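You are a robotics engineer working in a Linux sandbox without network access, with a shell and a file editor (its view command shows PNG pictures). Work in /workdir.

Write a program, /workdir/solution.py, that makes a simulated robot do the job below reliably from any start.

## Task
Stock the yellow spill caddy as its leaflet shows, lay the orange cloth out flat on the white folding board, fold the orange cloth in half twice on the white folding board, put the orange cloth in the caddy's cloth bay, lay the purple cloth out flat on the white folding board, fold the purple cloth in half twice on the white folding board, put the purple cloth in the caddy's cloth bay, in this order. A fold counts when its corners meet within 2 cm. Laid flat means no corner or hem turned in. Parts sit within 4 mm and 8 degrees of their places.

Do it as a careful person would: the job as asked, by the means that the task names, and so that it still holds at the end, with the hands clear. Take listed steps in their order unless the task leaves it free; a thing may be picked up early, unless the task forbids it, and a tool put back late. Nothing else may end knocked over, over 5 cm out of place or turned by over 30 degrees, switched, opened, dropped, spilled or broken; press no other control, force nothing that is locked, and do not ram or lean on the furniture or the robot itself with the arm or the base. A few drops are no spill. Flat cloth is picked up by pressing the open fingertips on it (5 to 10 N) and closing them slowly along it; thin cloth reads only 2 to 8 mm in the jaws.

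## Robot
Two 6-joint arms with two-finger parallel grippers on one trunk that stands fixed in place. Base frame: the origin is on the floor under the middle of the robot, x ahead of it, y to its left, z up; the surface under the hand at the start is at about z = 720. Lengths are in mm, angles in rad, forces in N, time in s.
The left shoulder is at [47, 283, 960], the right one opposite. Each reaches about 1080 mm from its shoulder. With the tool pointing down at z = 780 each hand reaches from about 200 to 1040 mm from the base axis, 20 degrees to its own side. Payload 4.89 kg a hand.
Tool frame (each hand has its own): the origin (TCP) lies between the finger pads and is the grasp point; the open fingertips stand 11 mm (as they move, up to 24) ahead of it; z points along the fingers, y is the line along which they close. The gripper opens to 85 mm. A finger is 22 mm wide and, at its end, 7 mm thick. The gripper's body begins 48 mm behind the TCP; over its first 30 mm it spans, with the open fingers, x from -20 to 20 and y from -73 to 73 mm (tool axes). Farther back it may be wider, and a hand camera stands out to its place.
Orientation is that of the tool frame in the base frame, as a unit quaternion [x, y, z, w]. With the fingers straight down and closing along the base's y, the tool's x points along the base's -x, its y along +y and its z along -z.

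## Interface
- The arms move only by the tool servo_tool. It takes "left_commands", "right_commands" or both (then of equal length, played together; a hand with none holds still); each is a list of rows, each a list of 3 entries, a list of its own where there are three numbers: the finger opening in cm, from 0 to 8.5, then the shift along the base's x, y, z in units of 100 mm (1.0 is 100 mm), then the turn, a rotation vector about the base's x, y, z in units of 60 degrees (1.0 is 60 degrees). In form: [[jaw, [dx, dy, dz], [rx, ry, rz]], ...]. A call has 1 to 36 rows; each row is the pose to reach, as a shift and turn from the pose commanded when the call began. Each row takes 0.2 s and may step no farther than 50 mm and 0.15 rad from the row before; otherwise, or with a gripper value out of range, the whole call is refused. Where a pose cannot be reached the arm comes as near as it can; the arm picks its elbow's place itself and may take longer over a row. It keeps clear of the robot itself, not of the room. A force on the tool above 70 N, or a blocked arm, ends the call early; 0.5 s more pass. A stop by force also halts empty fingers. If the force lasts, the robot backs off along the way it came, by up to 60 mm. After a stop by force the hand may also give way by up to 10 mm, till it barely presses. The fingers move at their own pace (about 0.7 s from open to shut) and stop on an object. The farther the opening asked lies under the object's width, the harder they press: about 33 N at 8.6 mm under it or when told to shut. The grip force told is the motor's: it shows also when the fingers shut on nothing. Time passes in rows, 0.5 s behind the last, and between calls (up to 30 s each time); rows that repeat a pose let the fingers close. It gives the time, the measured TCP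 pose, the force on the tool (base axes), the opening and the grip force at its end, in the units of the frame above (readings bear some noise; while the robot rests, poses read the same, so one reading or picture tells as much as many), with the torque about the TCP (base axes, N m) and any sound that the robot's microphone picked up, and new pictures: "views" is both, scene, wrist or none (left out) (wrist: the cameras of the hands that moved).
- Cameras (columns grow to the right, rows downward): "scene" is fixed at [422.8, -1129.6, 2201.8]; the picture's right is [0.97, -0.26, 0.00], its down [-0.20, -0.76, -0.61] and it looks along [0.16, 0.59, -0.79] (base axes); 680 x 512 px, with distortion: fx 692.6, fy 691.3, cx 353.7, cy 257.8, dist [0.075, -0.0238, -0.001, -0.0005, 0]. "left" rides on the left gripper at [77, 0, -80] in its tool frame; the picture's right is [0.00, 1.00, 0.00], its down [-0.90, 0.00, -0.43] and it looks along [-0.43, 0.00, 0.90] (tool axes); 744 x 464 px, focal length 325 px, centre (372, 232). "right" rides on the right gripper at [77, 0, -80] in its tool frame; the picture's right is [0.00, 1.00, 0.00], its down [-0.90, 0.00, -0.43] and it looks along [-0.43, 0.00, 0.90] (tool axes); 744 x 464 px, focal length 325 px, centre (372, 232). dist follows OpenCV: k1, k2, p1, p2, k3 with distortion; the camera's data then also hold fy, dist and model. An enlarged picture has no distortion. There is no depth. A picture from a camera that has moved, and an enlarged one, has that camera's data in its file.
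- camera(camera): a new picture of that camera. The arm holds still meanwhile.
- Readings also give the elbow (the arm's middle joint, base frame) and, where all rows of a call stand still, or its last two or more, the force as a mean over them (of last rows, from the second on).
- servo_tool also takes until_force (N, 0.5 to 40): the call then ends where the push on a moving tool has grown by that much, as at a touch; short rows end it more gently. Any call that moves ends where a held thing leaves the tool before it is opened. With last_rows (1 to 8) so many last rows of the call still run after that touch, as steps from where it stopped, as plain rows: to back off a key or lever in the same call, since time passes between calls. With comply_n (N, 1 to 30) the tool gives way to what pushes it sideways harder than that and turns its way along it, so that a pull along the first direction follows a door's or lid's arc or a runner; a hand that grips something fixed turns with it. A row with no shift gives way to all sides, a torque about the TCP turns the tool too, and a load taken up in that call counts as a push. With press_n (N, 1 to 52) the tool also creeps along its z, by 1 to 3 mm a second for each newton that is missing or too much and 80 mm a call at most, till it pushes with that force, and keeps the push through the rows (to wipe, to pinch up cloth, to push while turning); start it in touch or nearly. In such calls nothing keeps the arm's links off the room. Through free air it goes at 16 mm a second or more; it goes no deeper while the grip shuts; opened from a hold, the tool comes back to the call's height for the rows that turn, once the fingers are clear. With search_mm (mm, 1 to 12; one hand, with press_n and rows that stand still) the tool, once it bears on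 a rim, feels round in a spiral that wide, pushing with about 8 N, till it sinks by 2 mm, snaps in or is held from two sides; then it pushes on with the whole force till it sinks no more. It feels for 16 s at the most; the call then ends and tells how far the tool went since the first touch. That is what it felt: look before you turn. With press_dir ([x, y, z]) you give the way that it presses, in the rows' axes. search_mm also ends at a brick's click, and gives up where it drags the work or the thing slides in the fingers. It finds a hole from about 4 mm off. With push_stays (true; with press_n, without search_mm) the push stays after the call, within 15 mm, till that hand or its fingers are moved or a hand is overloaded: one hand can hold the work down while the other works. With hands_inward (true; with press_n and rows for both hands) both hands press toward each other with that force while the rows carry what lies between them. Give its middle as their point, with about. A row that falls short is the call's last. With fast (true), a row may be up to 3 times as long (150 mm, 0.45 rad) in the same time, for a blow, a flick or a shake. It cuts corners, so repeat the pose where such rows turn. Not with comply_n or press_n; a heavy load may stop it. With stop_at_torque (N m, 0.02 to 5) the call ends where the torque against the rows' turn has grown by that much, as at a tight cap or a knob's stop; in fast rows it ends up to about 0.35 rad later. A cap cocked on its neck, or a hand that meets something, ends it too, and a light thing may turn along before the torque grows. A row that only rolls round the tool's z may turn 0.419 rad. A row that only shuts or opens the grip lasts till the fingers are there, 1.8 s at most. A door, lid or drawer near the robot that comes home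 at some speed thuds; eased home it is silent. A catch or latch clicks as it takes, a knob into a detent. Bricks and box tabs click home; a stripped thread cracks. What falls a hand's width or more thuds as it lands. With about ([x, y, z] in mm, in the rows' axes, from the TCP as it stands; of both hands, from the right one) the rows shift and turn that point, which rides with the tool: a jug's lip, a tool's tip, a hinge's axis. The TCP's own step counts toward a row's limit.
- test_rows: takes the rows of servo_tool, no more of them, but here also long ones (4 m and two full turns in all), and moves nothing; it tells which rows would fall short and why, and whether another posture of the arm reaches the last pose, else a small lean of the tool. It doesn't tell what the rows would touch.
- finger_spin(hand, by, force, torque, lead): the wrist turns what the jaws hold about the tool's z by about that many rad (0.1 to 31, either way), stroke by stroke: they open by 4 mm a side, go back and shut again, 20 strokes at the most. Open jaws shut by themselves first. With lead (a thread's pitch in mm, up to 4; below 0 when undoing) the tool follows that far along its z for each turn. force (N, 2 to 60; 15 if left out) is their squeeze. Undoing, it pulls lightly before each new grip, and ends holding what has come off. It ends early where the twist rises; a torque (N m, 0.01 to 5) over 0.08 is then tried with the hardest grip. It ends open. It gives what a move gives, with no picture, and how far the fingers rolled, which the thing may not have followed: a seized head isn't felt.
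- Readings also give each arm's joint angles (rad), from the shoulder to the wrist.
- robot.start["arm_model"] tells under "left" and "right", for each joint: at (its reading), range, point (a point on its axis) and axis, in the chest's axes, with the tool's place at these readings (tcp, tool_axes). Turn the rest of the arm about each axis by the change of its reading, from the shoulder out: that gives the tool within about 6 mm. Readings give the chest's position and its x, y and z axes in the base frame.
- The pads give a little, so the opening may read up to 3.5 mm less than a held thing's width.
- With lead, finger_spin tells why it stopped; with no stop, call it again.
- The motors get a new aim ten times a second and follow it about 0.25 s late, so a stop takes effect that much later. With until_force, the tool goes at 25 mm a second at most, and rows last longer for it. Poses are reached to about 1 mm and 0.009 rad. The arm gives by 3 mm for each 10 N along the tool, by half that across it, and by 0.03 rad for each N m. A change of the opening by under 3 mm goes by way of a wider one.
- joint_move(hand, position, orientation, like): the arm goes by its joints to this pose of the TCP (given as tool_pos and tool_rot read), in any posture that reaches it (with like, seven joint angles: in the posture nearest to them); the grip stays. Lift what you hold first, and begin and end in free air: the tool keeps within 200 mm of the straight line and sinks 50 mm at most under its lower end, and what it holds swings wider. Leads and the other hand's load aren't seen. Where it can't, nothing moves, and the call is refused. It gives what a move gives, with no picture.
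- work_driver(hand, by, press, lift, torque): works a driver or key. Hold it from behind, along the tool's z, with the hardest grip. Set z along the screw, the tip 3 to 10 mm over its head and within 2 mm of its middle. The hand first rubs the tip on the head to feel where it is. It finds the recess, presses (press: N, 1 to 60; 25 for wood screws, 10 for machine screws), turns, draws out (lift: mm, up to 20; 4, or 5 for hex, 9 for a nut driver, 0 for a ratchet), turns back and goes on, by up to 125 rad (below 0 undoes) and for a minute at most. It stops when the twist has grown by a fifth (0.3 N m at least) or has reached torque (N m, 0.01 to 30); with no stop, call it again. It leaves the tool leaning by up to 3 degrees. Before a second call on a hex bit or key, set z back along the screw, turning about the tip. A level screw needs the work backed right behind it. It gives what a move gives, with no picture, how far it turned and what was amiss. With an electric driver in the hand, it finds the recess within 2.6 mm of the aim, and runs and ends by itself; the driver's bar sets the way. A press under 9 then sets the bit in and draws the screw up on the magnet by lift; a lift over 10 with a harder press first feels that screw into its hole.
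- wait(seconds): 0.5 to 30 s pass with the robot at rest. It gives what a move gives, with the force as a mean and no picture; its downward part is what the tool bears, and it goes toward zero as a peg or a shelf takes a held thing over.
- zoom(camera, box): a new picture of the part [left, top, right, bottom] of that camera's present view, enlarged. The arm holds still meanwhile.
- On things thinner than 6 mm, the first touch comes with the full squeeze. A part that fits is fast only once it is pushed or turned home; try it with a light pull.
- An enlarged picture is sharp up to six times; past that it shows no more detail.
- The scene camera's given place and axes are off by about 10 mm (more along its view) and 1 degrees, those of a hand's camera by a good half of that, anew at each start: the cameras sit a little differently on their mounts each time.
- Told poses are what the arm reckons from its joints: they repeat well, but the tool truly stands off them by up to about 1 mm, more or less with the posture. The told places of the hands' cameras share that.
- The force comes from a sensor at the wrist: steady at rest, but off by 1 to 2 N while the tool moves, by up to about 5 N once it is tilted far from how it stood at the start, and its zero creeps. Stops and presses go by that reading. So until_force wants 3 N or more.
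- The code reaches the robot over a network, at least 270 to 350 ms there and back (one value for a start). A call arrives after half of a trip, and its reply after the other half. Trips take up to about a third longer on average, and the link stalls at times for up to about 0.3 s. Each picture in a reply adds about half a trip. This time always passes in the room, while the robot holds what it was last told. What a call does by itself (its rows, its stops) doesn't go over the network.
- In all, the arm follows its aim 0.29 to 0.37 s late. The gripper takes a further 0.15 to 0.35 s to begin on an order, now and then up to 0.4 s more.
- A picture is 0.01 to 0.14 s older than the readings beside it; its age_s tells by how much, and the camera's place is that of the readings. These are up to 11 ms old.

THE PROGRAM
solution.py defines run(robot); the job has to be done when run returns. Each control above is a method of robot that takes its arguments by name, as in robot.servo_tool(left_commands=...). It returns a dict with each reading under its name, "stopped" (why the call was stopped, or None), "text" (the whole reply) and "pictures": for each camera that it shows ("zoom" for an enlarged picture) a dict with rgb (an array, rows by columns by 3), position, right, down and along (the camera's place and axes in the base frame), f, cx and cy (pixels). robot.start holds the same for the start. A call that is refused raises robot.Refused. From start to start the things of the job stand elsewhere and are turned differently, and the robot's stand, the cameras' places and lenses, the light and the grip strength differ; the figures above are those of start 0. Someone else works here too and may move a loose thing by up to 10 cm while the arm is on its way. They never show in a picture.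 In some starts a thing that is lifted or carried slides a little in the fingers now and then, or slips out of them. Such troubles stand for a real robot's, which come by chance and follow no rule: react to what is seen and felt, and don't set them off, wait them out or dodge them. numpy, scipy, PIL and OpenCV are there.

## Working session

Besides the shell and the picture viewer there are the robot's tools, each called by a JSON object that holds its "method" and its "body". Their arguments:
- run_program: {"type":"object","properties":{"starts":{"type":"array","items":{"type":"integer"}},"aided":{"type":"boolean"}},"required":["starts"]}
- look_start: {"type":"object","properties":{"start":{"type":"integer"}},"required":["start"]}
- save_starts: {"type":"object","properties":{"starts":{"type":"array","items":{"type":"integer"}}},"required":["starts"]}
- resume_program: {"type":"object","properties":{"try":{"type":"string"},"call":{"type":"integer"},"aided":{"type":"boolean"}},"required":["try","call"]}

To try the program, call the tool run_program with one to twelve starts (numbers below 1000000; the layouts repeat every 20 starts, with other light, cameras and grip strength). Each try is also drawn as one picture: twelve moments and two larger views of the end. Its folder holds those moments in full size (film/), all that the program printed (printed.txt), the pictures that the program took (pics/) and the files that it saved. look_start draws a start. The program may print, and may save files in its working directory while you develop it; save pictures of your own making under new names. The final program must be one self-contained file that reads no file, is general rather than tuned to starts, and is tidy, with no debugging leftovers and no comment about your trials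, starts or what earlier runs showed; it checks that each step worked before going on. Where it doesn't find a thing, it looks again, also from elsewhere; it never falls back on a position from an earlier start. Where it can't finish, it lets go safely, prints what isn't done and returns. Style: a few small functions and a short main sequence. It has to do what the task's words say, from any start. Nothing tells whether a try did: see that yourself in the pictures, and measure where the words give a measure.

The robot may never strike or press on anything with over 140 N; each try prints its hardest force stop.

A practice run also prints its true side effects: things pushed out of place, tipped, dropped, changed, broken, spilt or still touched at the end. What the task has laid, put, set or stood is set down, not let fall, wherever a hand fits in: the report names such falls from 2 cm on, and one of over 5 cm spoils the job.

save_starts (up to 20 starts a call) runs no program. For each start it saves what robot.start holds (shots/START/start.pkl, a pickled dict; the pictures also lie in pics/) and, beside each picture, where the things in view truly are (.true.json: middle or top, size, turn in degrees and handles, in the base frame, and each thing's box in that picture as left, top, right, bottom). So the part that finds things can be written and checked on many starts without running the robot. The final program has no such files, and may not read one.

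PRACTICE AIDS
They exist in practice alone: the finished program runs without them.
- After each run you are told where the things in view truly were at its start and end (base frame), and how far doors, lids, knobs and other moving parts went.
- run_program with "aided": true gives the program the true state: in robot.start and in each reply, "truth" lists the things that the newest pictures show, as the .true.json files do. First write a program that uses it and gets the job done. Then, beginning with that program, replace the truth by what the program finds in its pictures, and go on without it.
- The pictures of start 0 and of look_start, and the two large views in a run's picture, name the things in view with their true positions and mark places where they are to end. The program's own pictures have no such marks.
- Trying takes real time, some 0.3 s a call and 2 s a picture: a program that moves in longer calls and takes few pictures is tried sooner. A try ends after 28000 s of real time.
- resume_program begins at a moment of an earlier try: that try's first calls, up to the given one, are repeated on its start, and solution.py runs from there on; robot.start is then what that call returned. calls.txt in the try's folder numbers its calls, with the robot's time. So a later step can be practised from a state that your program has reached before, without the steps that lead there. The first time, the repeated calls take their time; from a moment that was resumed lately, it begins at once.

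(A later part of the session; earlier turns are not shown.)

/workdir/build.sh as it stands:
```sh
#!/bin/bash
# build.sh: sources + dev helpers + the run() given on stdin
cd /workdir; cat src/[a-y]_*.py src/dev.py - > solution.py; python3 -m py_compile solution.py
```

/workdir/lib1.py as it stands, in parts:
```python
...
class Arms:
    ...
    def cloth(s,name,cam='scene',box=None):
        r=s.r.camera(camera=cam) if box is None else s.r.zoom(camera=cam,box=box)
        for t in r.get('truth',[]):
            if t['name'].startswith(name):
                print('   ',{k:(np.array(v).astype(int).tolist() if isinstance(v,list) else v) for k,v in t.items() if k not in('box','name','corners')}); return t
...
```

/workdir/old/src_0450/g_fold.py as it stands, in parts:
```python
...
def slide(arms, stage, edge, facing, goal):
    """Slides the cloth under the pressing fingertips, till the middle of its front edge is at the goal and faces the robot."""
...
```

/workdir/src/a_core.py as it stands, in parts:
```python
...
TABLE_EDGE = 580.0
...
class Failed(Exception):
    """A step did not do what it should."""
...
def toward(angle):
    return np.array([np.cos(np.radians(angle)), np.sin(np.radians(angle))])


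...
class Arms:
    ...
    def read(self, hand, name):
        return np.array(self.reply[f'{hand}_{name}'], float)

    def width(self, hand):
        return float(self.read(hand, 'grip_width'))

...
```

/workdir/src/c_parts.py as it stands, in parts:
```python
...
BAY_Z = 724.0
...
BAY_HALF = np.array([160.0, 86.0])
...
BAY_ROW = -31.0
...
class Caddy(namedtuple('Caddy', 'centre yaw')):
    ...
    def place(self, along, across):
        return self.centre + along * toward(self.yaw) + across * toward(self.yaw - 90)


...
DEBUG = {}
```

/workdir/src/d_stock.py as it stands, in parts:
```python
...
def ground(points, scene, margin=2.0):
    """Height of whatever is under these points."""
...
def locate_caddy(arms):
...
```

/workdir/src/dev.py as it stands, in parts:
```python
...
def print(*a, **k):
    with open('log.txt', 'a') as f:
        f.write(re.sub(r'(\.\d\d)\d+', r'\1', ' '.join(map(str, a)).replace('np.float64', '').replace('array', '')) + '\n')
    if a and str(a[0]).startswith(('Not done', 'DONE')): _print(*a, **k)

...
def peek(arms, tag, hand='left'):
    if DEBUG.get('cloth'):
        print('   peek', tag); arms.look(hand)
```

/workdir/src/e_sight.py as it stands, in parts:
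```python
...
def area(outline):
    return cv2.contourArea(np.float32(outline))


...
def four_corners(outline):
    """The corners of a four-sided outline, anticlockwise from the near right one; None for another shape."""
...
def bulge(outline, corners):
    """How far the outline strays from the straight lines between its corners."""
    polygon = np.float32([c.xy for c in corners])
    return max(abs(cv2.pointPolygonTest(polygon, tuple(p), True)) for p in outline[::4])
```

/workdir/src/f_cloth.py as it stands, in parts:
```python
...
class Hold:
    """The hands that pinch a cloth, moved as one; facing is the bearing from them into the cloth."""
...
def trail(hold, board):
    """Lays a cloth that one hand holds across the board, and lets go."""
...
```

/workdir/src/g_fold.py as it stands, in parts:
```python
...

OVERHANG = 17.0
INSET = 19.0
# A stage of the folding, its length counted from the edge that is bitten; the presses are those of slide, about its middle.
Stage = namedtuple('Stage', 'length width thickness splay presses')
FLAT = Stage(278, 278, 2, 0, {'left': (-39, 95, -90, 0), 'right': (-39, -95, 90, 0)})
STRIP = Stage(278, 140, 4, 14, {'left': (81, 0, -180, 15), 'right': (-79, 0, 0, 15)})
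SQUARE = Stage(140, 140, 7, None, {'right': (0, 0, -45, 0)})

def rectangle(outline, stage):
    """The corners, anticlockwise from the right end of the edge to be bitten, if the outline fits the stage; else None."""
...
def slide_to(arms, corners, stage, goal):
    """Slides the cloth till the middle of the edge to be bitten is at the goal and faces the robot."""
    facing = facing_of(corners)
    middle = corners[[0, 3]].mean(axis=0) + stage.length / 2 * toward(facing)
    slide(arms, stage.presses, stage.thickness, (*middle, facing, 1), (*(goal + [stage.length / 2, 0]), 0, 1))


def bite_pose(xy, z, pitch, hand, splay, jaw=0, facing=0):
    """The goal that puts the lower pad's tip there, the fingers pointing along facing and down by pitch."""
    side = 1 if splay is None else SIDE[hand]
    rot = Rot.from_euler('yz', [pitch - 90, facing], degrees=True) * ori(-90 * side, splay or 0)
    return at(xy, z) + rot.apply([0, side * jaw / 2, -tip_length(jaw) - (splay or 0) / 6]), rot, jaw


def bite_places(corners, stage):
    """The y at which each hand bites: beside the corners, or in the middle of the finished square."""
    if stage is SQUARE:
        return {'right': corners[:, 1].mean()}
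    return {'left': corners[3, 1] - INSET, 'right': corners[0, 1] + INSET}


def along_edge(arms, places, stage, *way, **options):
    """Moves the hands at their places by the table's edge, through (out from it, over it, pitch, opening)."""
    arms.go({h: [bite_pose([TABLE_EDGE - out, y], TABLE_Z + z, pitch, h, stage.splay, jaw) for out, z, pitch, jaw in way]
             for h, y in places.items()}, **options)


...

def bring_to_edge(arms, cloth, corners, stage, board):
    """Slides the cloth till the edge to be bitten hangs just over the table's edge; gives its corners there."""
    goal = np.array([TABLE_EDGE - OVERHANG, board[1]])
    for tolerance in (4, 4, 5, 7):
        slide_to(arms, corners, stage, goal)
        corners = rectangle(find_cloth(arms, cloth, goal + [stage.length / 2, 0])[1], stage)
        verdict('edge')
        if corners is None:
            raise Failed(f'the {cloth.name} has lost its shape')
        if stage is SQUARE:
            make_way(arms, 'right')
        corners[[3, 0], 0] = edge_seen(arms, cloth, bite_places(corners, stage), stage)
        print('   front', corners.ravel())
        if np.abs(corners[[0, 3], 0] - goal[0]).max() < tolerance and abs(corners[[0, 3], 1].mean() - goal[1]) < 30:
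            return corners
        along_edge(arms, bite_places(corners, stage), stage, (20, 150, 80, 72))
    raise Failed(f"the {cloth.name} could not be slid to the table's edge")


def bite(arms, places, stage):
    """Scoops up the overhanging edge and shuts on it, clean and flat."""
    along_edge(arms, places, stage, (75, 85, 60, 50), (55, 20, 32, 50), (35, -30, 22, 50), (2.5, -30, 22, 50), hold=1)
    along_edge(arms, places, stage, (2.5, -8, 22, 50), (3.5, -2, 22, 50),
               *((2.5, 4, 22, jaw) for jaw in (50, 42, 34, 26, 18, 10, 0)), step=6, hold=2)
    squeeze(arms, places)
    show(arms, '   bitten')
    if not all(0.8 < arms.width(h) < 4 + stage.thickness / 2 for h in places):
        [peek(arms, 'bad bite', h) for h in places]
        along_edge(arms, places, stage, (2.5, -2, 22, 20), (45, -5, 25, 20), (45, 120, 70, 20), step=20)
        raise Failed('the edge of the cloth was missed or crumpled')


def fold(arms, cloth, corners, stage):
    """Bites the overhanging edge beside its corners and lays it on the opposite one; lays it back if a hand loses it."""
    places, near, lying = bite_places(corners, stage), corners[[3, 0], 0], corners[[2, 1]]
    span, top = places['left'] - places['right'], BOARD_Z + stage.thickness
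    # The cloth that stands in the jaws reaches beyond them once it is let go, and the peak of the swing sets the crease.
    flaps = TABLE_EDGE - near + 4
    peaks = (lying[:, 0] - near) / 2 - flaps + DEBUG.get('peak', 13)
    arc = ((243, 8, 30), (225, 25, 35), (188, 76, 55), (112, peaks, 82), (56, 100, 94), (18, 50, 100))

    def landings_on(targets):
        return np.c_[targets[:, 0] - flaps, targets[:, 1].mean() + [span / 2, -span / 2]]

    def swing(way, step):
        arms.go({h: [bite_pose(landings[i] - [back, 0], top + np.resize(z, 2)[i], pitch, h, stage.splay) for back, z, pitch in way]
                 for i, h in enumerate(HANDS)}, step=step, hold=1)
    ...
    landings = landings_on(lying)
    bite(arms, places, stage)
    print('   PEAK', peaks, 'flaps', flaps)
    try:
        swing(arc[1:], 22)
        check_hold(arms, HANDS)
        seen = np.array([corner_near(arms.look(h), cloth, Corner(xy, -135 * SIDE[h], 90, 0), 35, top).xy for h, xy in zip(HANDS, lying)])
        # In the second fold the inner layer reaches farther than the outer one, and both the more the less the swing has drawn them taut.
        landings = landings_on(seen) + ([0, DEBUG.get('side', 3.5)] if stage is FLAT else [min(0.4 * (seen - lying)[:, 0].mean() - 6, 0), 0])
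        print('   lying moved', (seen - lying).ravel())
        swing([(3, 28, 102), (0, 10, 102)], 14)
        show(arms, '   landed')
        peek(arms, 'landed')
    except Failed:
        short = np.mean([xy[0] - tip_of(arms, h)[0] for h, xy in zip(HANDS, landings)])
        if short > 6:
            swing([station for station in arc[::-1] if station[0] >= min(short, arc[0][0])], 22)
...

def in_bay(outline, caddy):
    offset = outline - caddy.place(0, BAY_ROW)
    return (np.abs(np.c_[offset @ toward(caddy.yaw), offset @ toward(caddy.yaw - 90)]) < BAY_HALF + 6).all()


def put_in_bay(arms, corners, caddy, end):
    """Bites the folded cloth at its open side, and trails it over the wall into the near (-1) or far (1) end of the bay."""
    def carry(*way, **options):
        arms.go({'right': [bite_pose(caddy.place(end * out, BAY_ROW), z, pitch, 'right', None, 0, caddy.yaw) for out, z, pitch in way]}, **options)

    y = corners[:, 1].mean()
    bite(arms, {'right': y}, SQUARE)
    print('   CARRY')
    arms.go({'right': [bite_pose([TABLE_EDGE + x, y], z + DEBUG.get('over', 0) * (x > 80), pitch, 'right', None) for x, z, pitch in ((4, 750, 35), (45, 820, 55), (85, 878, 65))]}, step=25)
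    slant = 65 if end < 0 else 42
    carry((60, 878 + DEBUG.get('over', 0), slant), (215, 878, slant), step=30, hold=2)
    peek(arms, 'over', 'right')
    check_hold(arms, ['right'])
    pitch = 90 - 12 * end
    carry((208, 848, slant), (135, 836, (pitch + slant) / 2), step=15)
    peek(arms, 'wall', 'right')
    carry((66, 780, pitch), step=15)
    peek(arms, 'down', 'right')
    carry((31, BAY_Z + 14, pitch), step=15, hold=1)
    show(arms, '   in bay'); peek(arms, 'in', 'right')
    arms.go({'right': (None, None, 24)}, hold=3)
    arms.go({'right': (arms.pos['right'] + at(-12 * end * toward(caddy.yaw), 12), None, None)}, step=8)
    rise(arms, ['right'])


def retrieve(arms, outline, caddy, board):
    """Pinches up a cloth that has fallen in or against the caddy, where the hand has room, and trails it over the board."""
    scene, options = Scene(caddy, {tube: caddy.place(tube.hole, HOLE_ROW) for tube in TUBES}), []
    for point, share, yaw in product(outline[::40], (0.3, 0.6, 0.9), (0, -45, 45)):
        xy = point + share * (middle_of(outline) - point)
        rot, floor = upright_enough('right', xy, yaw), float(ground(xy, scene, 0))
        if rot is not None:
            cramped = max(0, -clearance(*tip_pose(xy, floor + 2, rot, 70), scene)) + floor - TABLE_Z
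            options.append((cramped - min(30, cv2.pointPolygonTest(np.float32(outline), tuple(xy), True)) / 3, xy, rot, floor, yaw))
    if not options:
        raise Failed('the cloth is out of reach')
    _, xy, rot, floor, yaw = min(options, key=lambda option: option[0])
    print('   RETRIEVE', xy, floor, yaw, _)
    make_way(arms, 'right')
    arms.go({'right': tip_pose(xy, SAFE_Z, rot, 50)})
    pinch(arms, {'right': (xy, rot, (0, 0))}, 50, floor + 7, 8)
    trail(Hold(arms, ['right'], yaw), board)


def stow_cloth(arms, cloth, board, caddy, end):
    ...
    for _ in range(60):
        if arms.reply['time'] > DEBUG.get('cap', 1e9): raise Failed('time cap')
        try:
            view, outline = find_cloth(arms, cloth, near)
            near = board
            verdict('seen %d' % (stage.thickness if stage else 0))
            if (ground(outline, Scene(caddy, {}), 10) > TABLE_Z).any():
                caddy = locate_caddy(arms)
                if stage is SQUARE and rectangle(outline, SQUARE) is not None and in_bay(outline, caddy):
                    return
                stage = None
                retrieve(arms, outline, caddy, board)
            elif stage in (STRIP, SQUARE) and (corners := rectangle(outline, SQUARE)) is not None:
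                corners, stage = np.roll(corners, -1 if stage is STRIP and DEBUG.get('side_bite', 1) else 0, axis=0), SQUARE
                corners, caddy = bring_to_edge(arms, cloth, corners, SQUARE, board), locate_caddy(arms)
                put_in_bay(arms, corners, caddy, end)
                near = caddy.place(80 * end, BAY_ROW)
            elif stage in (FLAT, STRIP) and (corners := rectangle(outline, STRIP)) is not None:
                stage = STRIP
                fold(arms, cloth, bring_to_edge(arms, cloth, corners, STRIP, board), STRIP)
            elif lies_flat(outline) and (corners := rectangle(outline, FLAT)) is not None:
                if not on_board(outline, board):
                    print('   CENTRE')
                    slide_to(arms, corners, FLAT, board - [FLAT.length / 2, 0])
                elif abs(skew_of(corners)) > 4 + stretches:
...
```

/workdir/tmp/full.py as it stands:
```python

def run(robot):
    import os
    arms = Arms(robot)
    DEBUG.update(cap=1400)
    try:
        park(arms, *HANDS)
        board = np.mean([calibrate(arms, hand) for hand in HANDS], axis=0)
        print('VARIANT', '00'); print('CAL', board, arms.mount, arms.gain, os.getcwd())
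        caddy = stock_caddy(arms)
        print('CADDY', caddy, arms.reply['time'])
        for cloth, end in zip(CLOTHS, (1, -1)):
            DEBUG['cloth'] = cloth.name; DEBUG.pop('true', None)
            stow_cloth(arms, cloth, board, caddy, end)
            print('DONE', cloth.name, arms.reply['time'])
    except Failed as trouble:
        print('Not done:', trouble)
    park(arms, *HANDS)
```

```bash
cd /workdir && cp -r src old/src_0935 && python3 - <<'EOF'
import re
p='src/g_fold.py'; s=open(p).read()
def rep(a,b):
    global s
    assert s.count(a)==1,(s.count(a),a)
    s=s.replace(a,b)
rep("SQUARE = Stage(140, 140, 7, None, {'right': (0, 0, -45, 0)})","SQUARE = Stage(140, 140, 7, None, None)")
rep("""    slide(arms, stage.presses, stage.thickness, (*middle, facing, 1), (*(goal + [stage.length / 2, 0]), 0, 1))
""","""    presses = stage.presses or {'right': (0, 0, -facing / 2, 0)}
    slide(arms, presses, stage.thickness, (*middle, facing, 1), (*(goal + [stage.length / 2, 0]), 0, 1))
""")
rep("def bring_to_edge(arms, cloth, corners, stage, board):","def bring_to_edge(arms, cloth, corners, stage, board, overhang=17):")
rep("OVERHANG = 17.0\n","")
rep("goal = np.array([TABLE_EDGE - OVERHANG, board[1]])","goal = np.array([TABLE_EDGE - overhang, board[1]])")
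rep('''def bite(arms, places, stage):
    """Scoops up the overhanging edge and shuts on it, clean and flat."""''','''def bite(arms, places, stage, least=0.8):
    """Scoops up the overhanging edge and shuts on it; tells whether it lies flat in the jaws, and backs off if not."""''')
rep("""    if not all(0.8 < arms.width(h) < 4 + stage.thickness / 2 for h in places):
        [peek(arms, 'bad bite', h) for h in places]
        along_edge(arms, places, stage, (2.5, -2, 22, 20), (45, -5, 25, 20), (45, 120, 70, 20), step=20)
        raise Failed('the edge of the cloth was missed or crumpled')
""","""    if all(least < arms.width(h) < 4 + stage.thickness / 2 for h in places):
        return True
    [peek(arms, 'bad bite', h) for h in places]
    along_edge(arms, places, stage, (2.5, -2, 22, 20), (45, -5, 25, 20), (45, 120, 70, 20), step=20)
    return False
""")
rep("DEBUG.get('peak', 13)","13")
rep("""    bite(arms, places, stage)
    print('   PEAK'""","""    if not bite(arms, places, stage):
        raise Failed(f'the edge of the {cloth.name} was missed or crumpled')
    print('   PEAK'""")
rep("""([0, DEBUG.get('side', 3.5)] if stage is FLAT else [min(0.4 * (seen - lying)[:, 0].mean() - 6, 0), 0])""",
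    """([0, 3.5] if stage is FLAT else [np.clip(0.55 * (seen - lying)[1, 0], -6, 8) - 6.5, -1])""")
rep('''def in_bay(outline, caddy):
    offset = outline - caddy.place(0, BAY_ROW)
    return (np.abs(np.c_[offset @ toward(caddy.yaw), offset @ toward(caddy.yaw - 90)]) < BAY_HALF + 6).all()


def put_in_bay(arms, corners, caddy, end):
    """Bites the folded cloth at its open side, and trails it over the wall into the near (-1) or far (1) end of the bay."""
''','''def lies_stowed(outline, caddy):
    """Whether the cloth shows as a neat square within the bay."""
    offset = outline - caddy.place(0, BAY_ROW)
    inside = (np.abs(np.c_[offset @ toward(caddy.yaw), offset @ toward(caddy.yaw - 90)]) < BAY_HALF + 14).all()
    return (inside and rectangle(outline, SQUARE) is not None and bulge(outline, four_corners(outline)) < 15
            and area(outline) < 1.09 * SQUARE.length * SQUARE.width)


def bite_square(arms, cloth, corners, board):
    """Bites the folded cloth, deeper each time till the jaws hold all four layers; gives the y at which it is held."""
    for overhang, least in ((21, 3.35), (25, 3.35), (29, 0.8)):
        corners = bring_to_edge(arms, cloth, corners, SQUARE, board, overhang)
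        places = bite_places(corners, SQUARE)
        if bite(arms, places, SQUARE, least):
            return places['right']
    raise Failed(f'the edge of the {cloth.name} was missed or crumpled')


def put_in_bay(arms, y, caddy, end):
    """Lifts the bitten cloth, and trails it over the wall into the near (-1) or far (1) end of the bay."""
''')
rep("""    y = corners[:, 1].mean()
    bite(arms, {'right': y}, SQUARE)
""","")
rep("z + DEBUG.get('over', 0) * (x > 80), pitch","z, pitch")
rep("878 + DEBUG.get('over', 0)","878")
rep("carry((31, BAY_Z + 14, pitch)","carry((29 - 2 * end, BAY_Z + 14, pitch)")
rep("""        if rot is not None:
            cramped""","""        between_fingers = xy + np.arange(-40, 41, 2)[:, None] * toward(yaw + 90)
        if rot is not None and np.ptp(ground(between_fingers, scene, 4)) == 0:
            cramped""")
rep("""    trail(Hold(arms, ['right'], yaw), board)
""","""    if arms.width('right') > 12:
        raise Failed('the fingers caught more than cloth')
    trail(Hold(arms, ['right'], yaw), board)
""")
rep("if stage is SQUARE and rectangle(outline, SQUARE) is not None and in_bay(outline, caddy):","if stage is SQUARE and lies_stowed(outline, caddy):")
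rep("""                corners, stage = np.roll(corners, -1 if stage is STRIP and DEBUG.get('side_bite', 1) else 0, axis=0), SQUARE
                corners, caddy = bring_to_edge(arms, cloth, corners, SQUARE, board), locate_caddy(arms)
                put_in_bay(arms, corners, caddy, end)
""","""                corners, stage, caddy = np.roll(corners, 2 * (stage is STRIP), axis=0), SQUARE, locate_caddy(arms)
                put_in_bay(arms, bite_square(arms, cloth, corners, board), caddy, end)
""")
open(p,'w').write(s)
EOF
sed -i 's/cap=1400/cap=1600/' tmp/full.py; ./build.sh < tmp/full.py && python3 smoke.py | tail -20; cat tmp/script.py | head -80
```

```text
Not done: time cap
smoke ok 437 [('left', 'go', 'pinch_corners', 'stretch', (850, 0, 850)), ('right', 'go', 'go', 'stretch', (650, 50, 1100)), ('right', 'go', 'go', 'stretch', (650, 100, 1100)), ('right', 'go', 'go', 'stretch', (700, 50, 1050)), ('right', 'go', 'go', 'stretch', (700, 50, 1100)), ('right', 'go', 'pinch_corners', 'stretch', (850, -100, 850)), ('right', 'go', 'pinch_corners', 'stretch', (900, -100, 800)), ('right', 'go', 'rise', 'stretch', (900, -100, 750)), ('right', 'go', 'rise', 'stretch', (900, -100, 800))]
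seq=[ring([[621,398],[640,230],[700,200],[790,245],[800,330],[745,402]]),ring([[590,340],[690,110],[780,190],[850,250],[840,380]]),ring([[650,130],[640,0],[700,-100],[880,-100],[870,160]]),
rect([790,88],275,275,10),ring([[652,-110],[928,-100],[928,175],[652,165]]),rect([790,28],275,275),rect([703,28],275,275),rect([765,30],138,277),rect([704,30],277,138),rect([765,30],138,138),rect([634.5,30],138,138),rect([970,-368],138,138,-2)]
seq+=[seq[-9].copy()]+[s.copy() for s in seq[-7:-1]]+[rect([810,-363],138,138,-2)]
def fc(arms,*a):
    if not seq: G['DEBUG']['cap']=0; return None,rect([810,-363],138,138,-2)
    return None,seq.pop(0)
G['find_cloth']=fc
G['corner_near']=lambda view,cloth,c,*w: c._replace()
G['doubt']=lambda v,o,c: max(c.angle-90,0)/15
G['calibrate']=lambda *a: np.array([785.,30])
G['stock_caddy']=G['locate_caddy']=lambda *a: G['Caddy'](np.array([891.,-396]),-2.)
def es(arms,cloth,places,stage):
    G['along_edge'](arms,places,stage,(75,85,60,50),hold=1); return np.array([563.]*len(places))
G['edge_seen']=es
seq[2:2]=[ring([[700,-330],[800,-350],[820,-230],[720,-220]]),ring([[785,-150],[880,0],[860,80],[725,170],[700,0]])]
_lp=G['likely_pairs']; G['likely_pairs']=lambda o,r: [] if abs(o[0][1]+150)<1 else _lp(o,r)
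```

```bash
cd /workdir && sed -i "s/return np.array(\[563.\]\*len(places))/return np.array([559. if stage is G['SQUARE'] else 563.]*len(places))/" tmp/script.py && cat smoke.py && python3 smoke.py | tail; grep -n "width" smoke.py
```

```text
"""Runs solution.py on a kinematic mock with a scripted cloth, to catch Python errors and bad rows."""
import os, sys, pickle, builtins, dis, types, numpy as np, cv2
from scipy.spatial.transform import Rotation as Rot
os.chdir('/workdir/tmp'); open('log.txt','w').close()
G={}; code=compile(open('/workdir/solution.py').read(),'solution.py','exec'); exec(code,G)
def names(c):
    for i in dis.get_instructions(c):
        if i.opname in('LOAD_GLOBAL',) and i.argval not in G and not hasattr(builtins,i.argval): print('UNDEFINED',i.argval,c.co_name)
    for k in c.co_consts:
        if isinstance(k,types.CodeType): names(k)
names(code)
class Mock:
    class Refused(Exception): pass
    def __init__(s):
        s.start=pickle.load(open('/workdir/shots/4/start.pkl','rb')); s.r={k:v for k,v in s.start.items() if k not in('pictures','truth')}; s.r['stopped']=None; s.r['text']=''; s.rows=0
    def servo_tool(s,**k):
        for h in('left','right'):
            C=k.get(h+'_commands')
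            if not C: continue
            p0=np.array(s.r[h+'_tool_pos']); R0=Rot.from_quat(s.r[h+'_tool_rot']); p,R=p0,R0; assert len(C)<=36
            for j,d,w in C:
                q,Q=p0+np.array(d)*100,Rot.from_rotvec(np.array(w)*np.pi/3)*R0
                assert np.linalg.norm(q-p)<=50 and (Q*R.inv()).magnitude()<=0.15 and 0<=j<=8.5,(h,q,p,(Q*R.inv()).magnitude(),j)
                st,roll=G['posture'](h,q,Q)
                if st>803 or abs(roll)>171: s.warn.add((h,sys._getframe(3).f_code.co_name,sys._getframe(4).f_code.co_name,'stretch' if st>803 else 'roll',tuple(np.int32(q//50*50).tolist())))
                p,R=q,Q
            s.r.update({h+'_tool_pos':p.tolist(),h+'_tool_rot':R.as_quat().tolist(),h+'_grip_width':max(2.4,j*10),h+'_finger_force':30*(j==0)})
        s.r['time']+=0.2*len(C or k['left_commands'])+0.9
        return dict(s.r)
    warn=set()
    def camera(s,camera,box=None):
        R=Rot.from_quat(s.r[camera+'_tool_rot']); pic=dict(s.start['pictures'][camera])
        pic.update(position=np.array(s.r[camera+'_tool_pos'])+R.apply([77,0,-80]),right=R.apply([0,1,0]),down=R.apply([-.903,0,-.43]),along=R.apply([-.43,0,.903]))
        return {'pictures':{camera:pic,'zoom':pic}}
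    zoom=camera
def ring(P):
    P=np.array(P,float); return np.vstack([np.linspace(a,b,int(np.linalg.norm(b-a)),endpoint=False) for a,b in zip(P,np.roll(P,-1,0))])
def rect(c,a,b,yaw=0):
    u,v=G['toward'](yaw),G['toward'](yaw+90); return ring([np.array(c)+i*a/2*u+j*b/2*v for i,j in((-1,-1),(1,-1),(1,1),(-1,1))])
exec(open('/workdir/tmp/script.py').read())
m=Mock(); G['run'](m); print('smoke ok',round(m.r['time']),sorted(m.warn))
Not done: time cap
smoke ok 475 [('left', 'go', 'pinch_corners', 'stretch', (850, 0, 850)), ('right', 'go', 'go', 'stretch', (650, 50, 1100)), ('right', 'go', 'go', 'stretch', (650, 100, 1100)), ('right', 'go', 'go', 'stretch', (700, 50, 1050)), ('right', 'go', 'go', 'stretch', (700, 50, 1100)), ('right', 'go', 'pinch_corners', 'stretch', (850, -100, 850)), ('right', 'go', 'pinch_corners', 'stretch', (900, -100, 800)), ('right', 'go', 'rise', 'stretch', (900, -100, 750)), ('right', 'go', 'rise', 'stretch', (900, -100, 800))]
27:            s.r.update({h+'_tool_pos':p.tolist(),h+'_tool_rot':R.as_quat().tolist(),h+'_grip_width':max(2.4,j*10),h+'_finger_force':30*(j==0)})
```

```bash
cd /workdir && sed -i 's/max(2.4,j\*10)/max(3.6,j*10)/' smoke.py && python3 smoke.py | tail; grep -E "DONE|TROUBLE|CARRY|FOLDED|RETR" tmp/log.txt
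```

```text
DONE orange cloth 273.8
DONE purple cloth 401.3999999999999
smoke ok 406 [('left', 'go', 'pinch_corners', 'stretch', (850, 0, 850)), ('right', 'go', 'go', 'stretch', (650, 50, 1100)), ('right', 'go', 'go', 'stretch', (650, 100, 1100)), ('right', 'go', 'go', 'stretch', (700, 50, 1050)), ('right', 'go', 'go', 'stretch', (700, 50, 1100)), ('right', 'go', 'pinch_corners', 'stretch', (850, -100, 850)), ('right', 'go', 'pinch_corners', 'stretch', (900, -100, 800)), ('right', 'go', 'rise', 'stretch', (900, -100, 750)), ('right', 'go', 'rise', 'stretch', (900, -100, 800))]
   RETRIEVE [ 733.6 -239. ] 720.0 -45 -5.59
   FOLDED
   FOLDED
   CARRY
DONE orange cloth 273.8
   FOLDED
   FOLDED
   CARRY
DONE purple cloth 401.39
```

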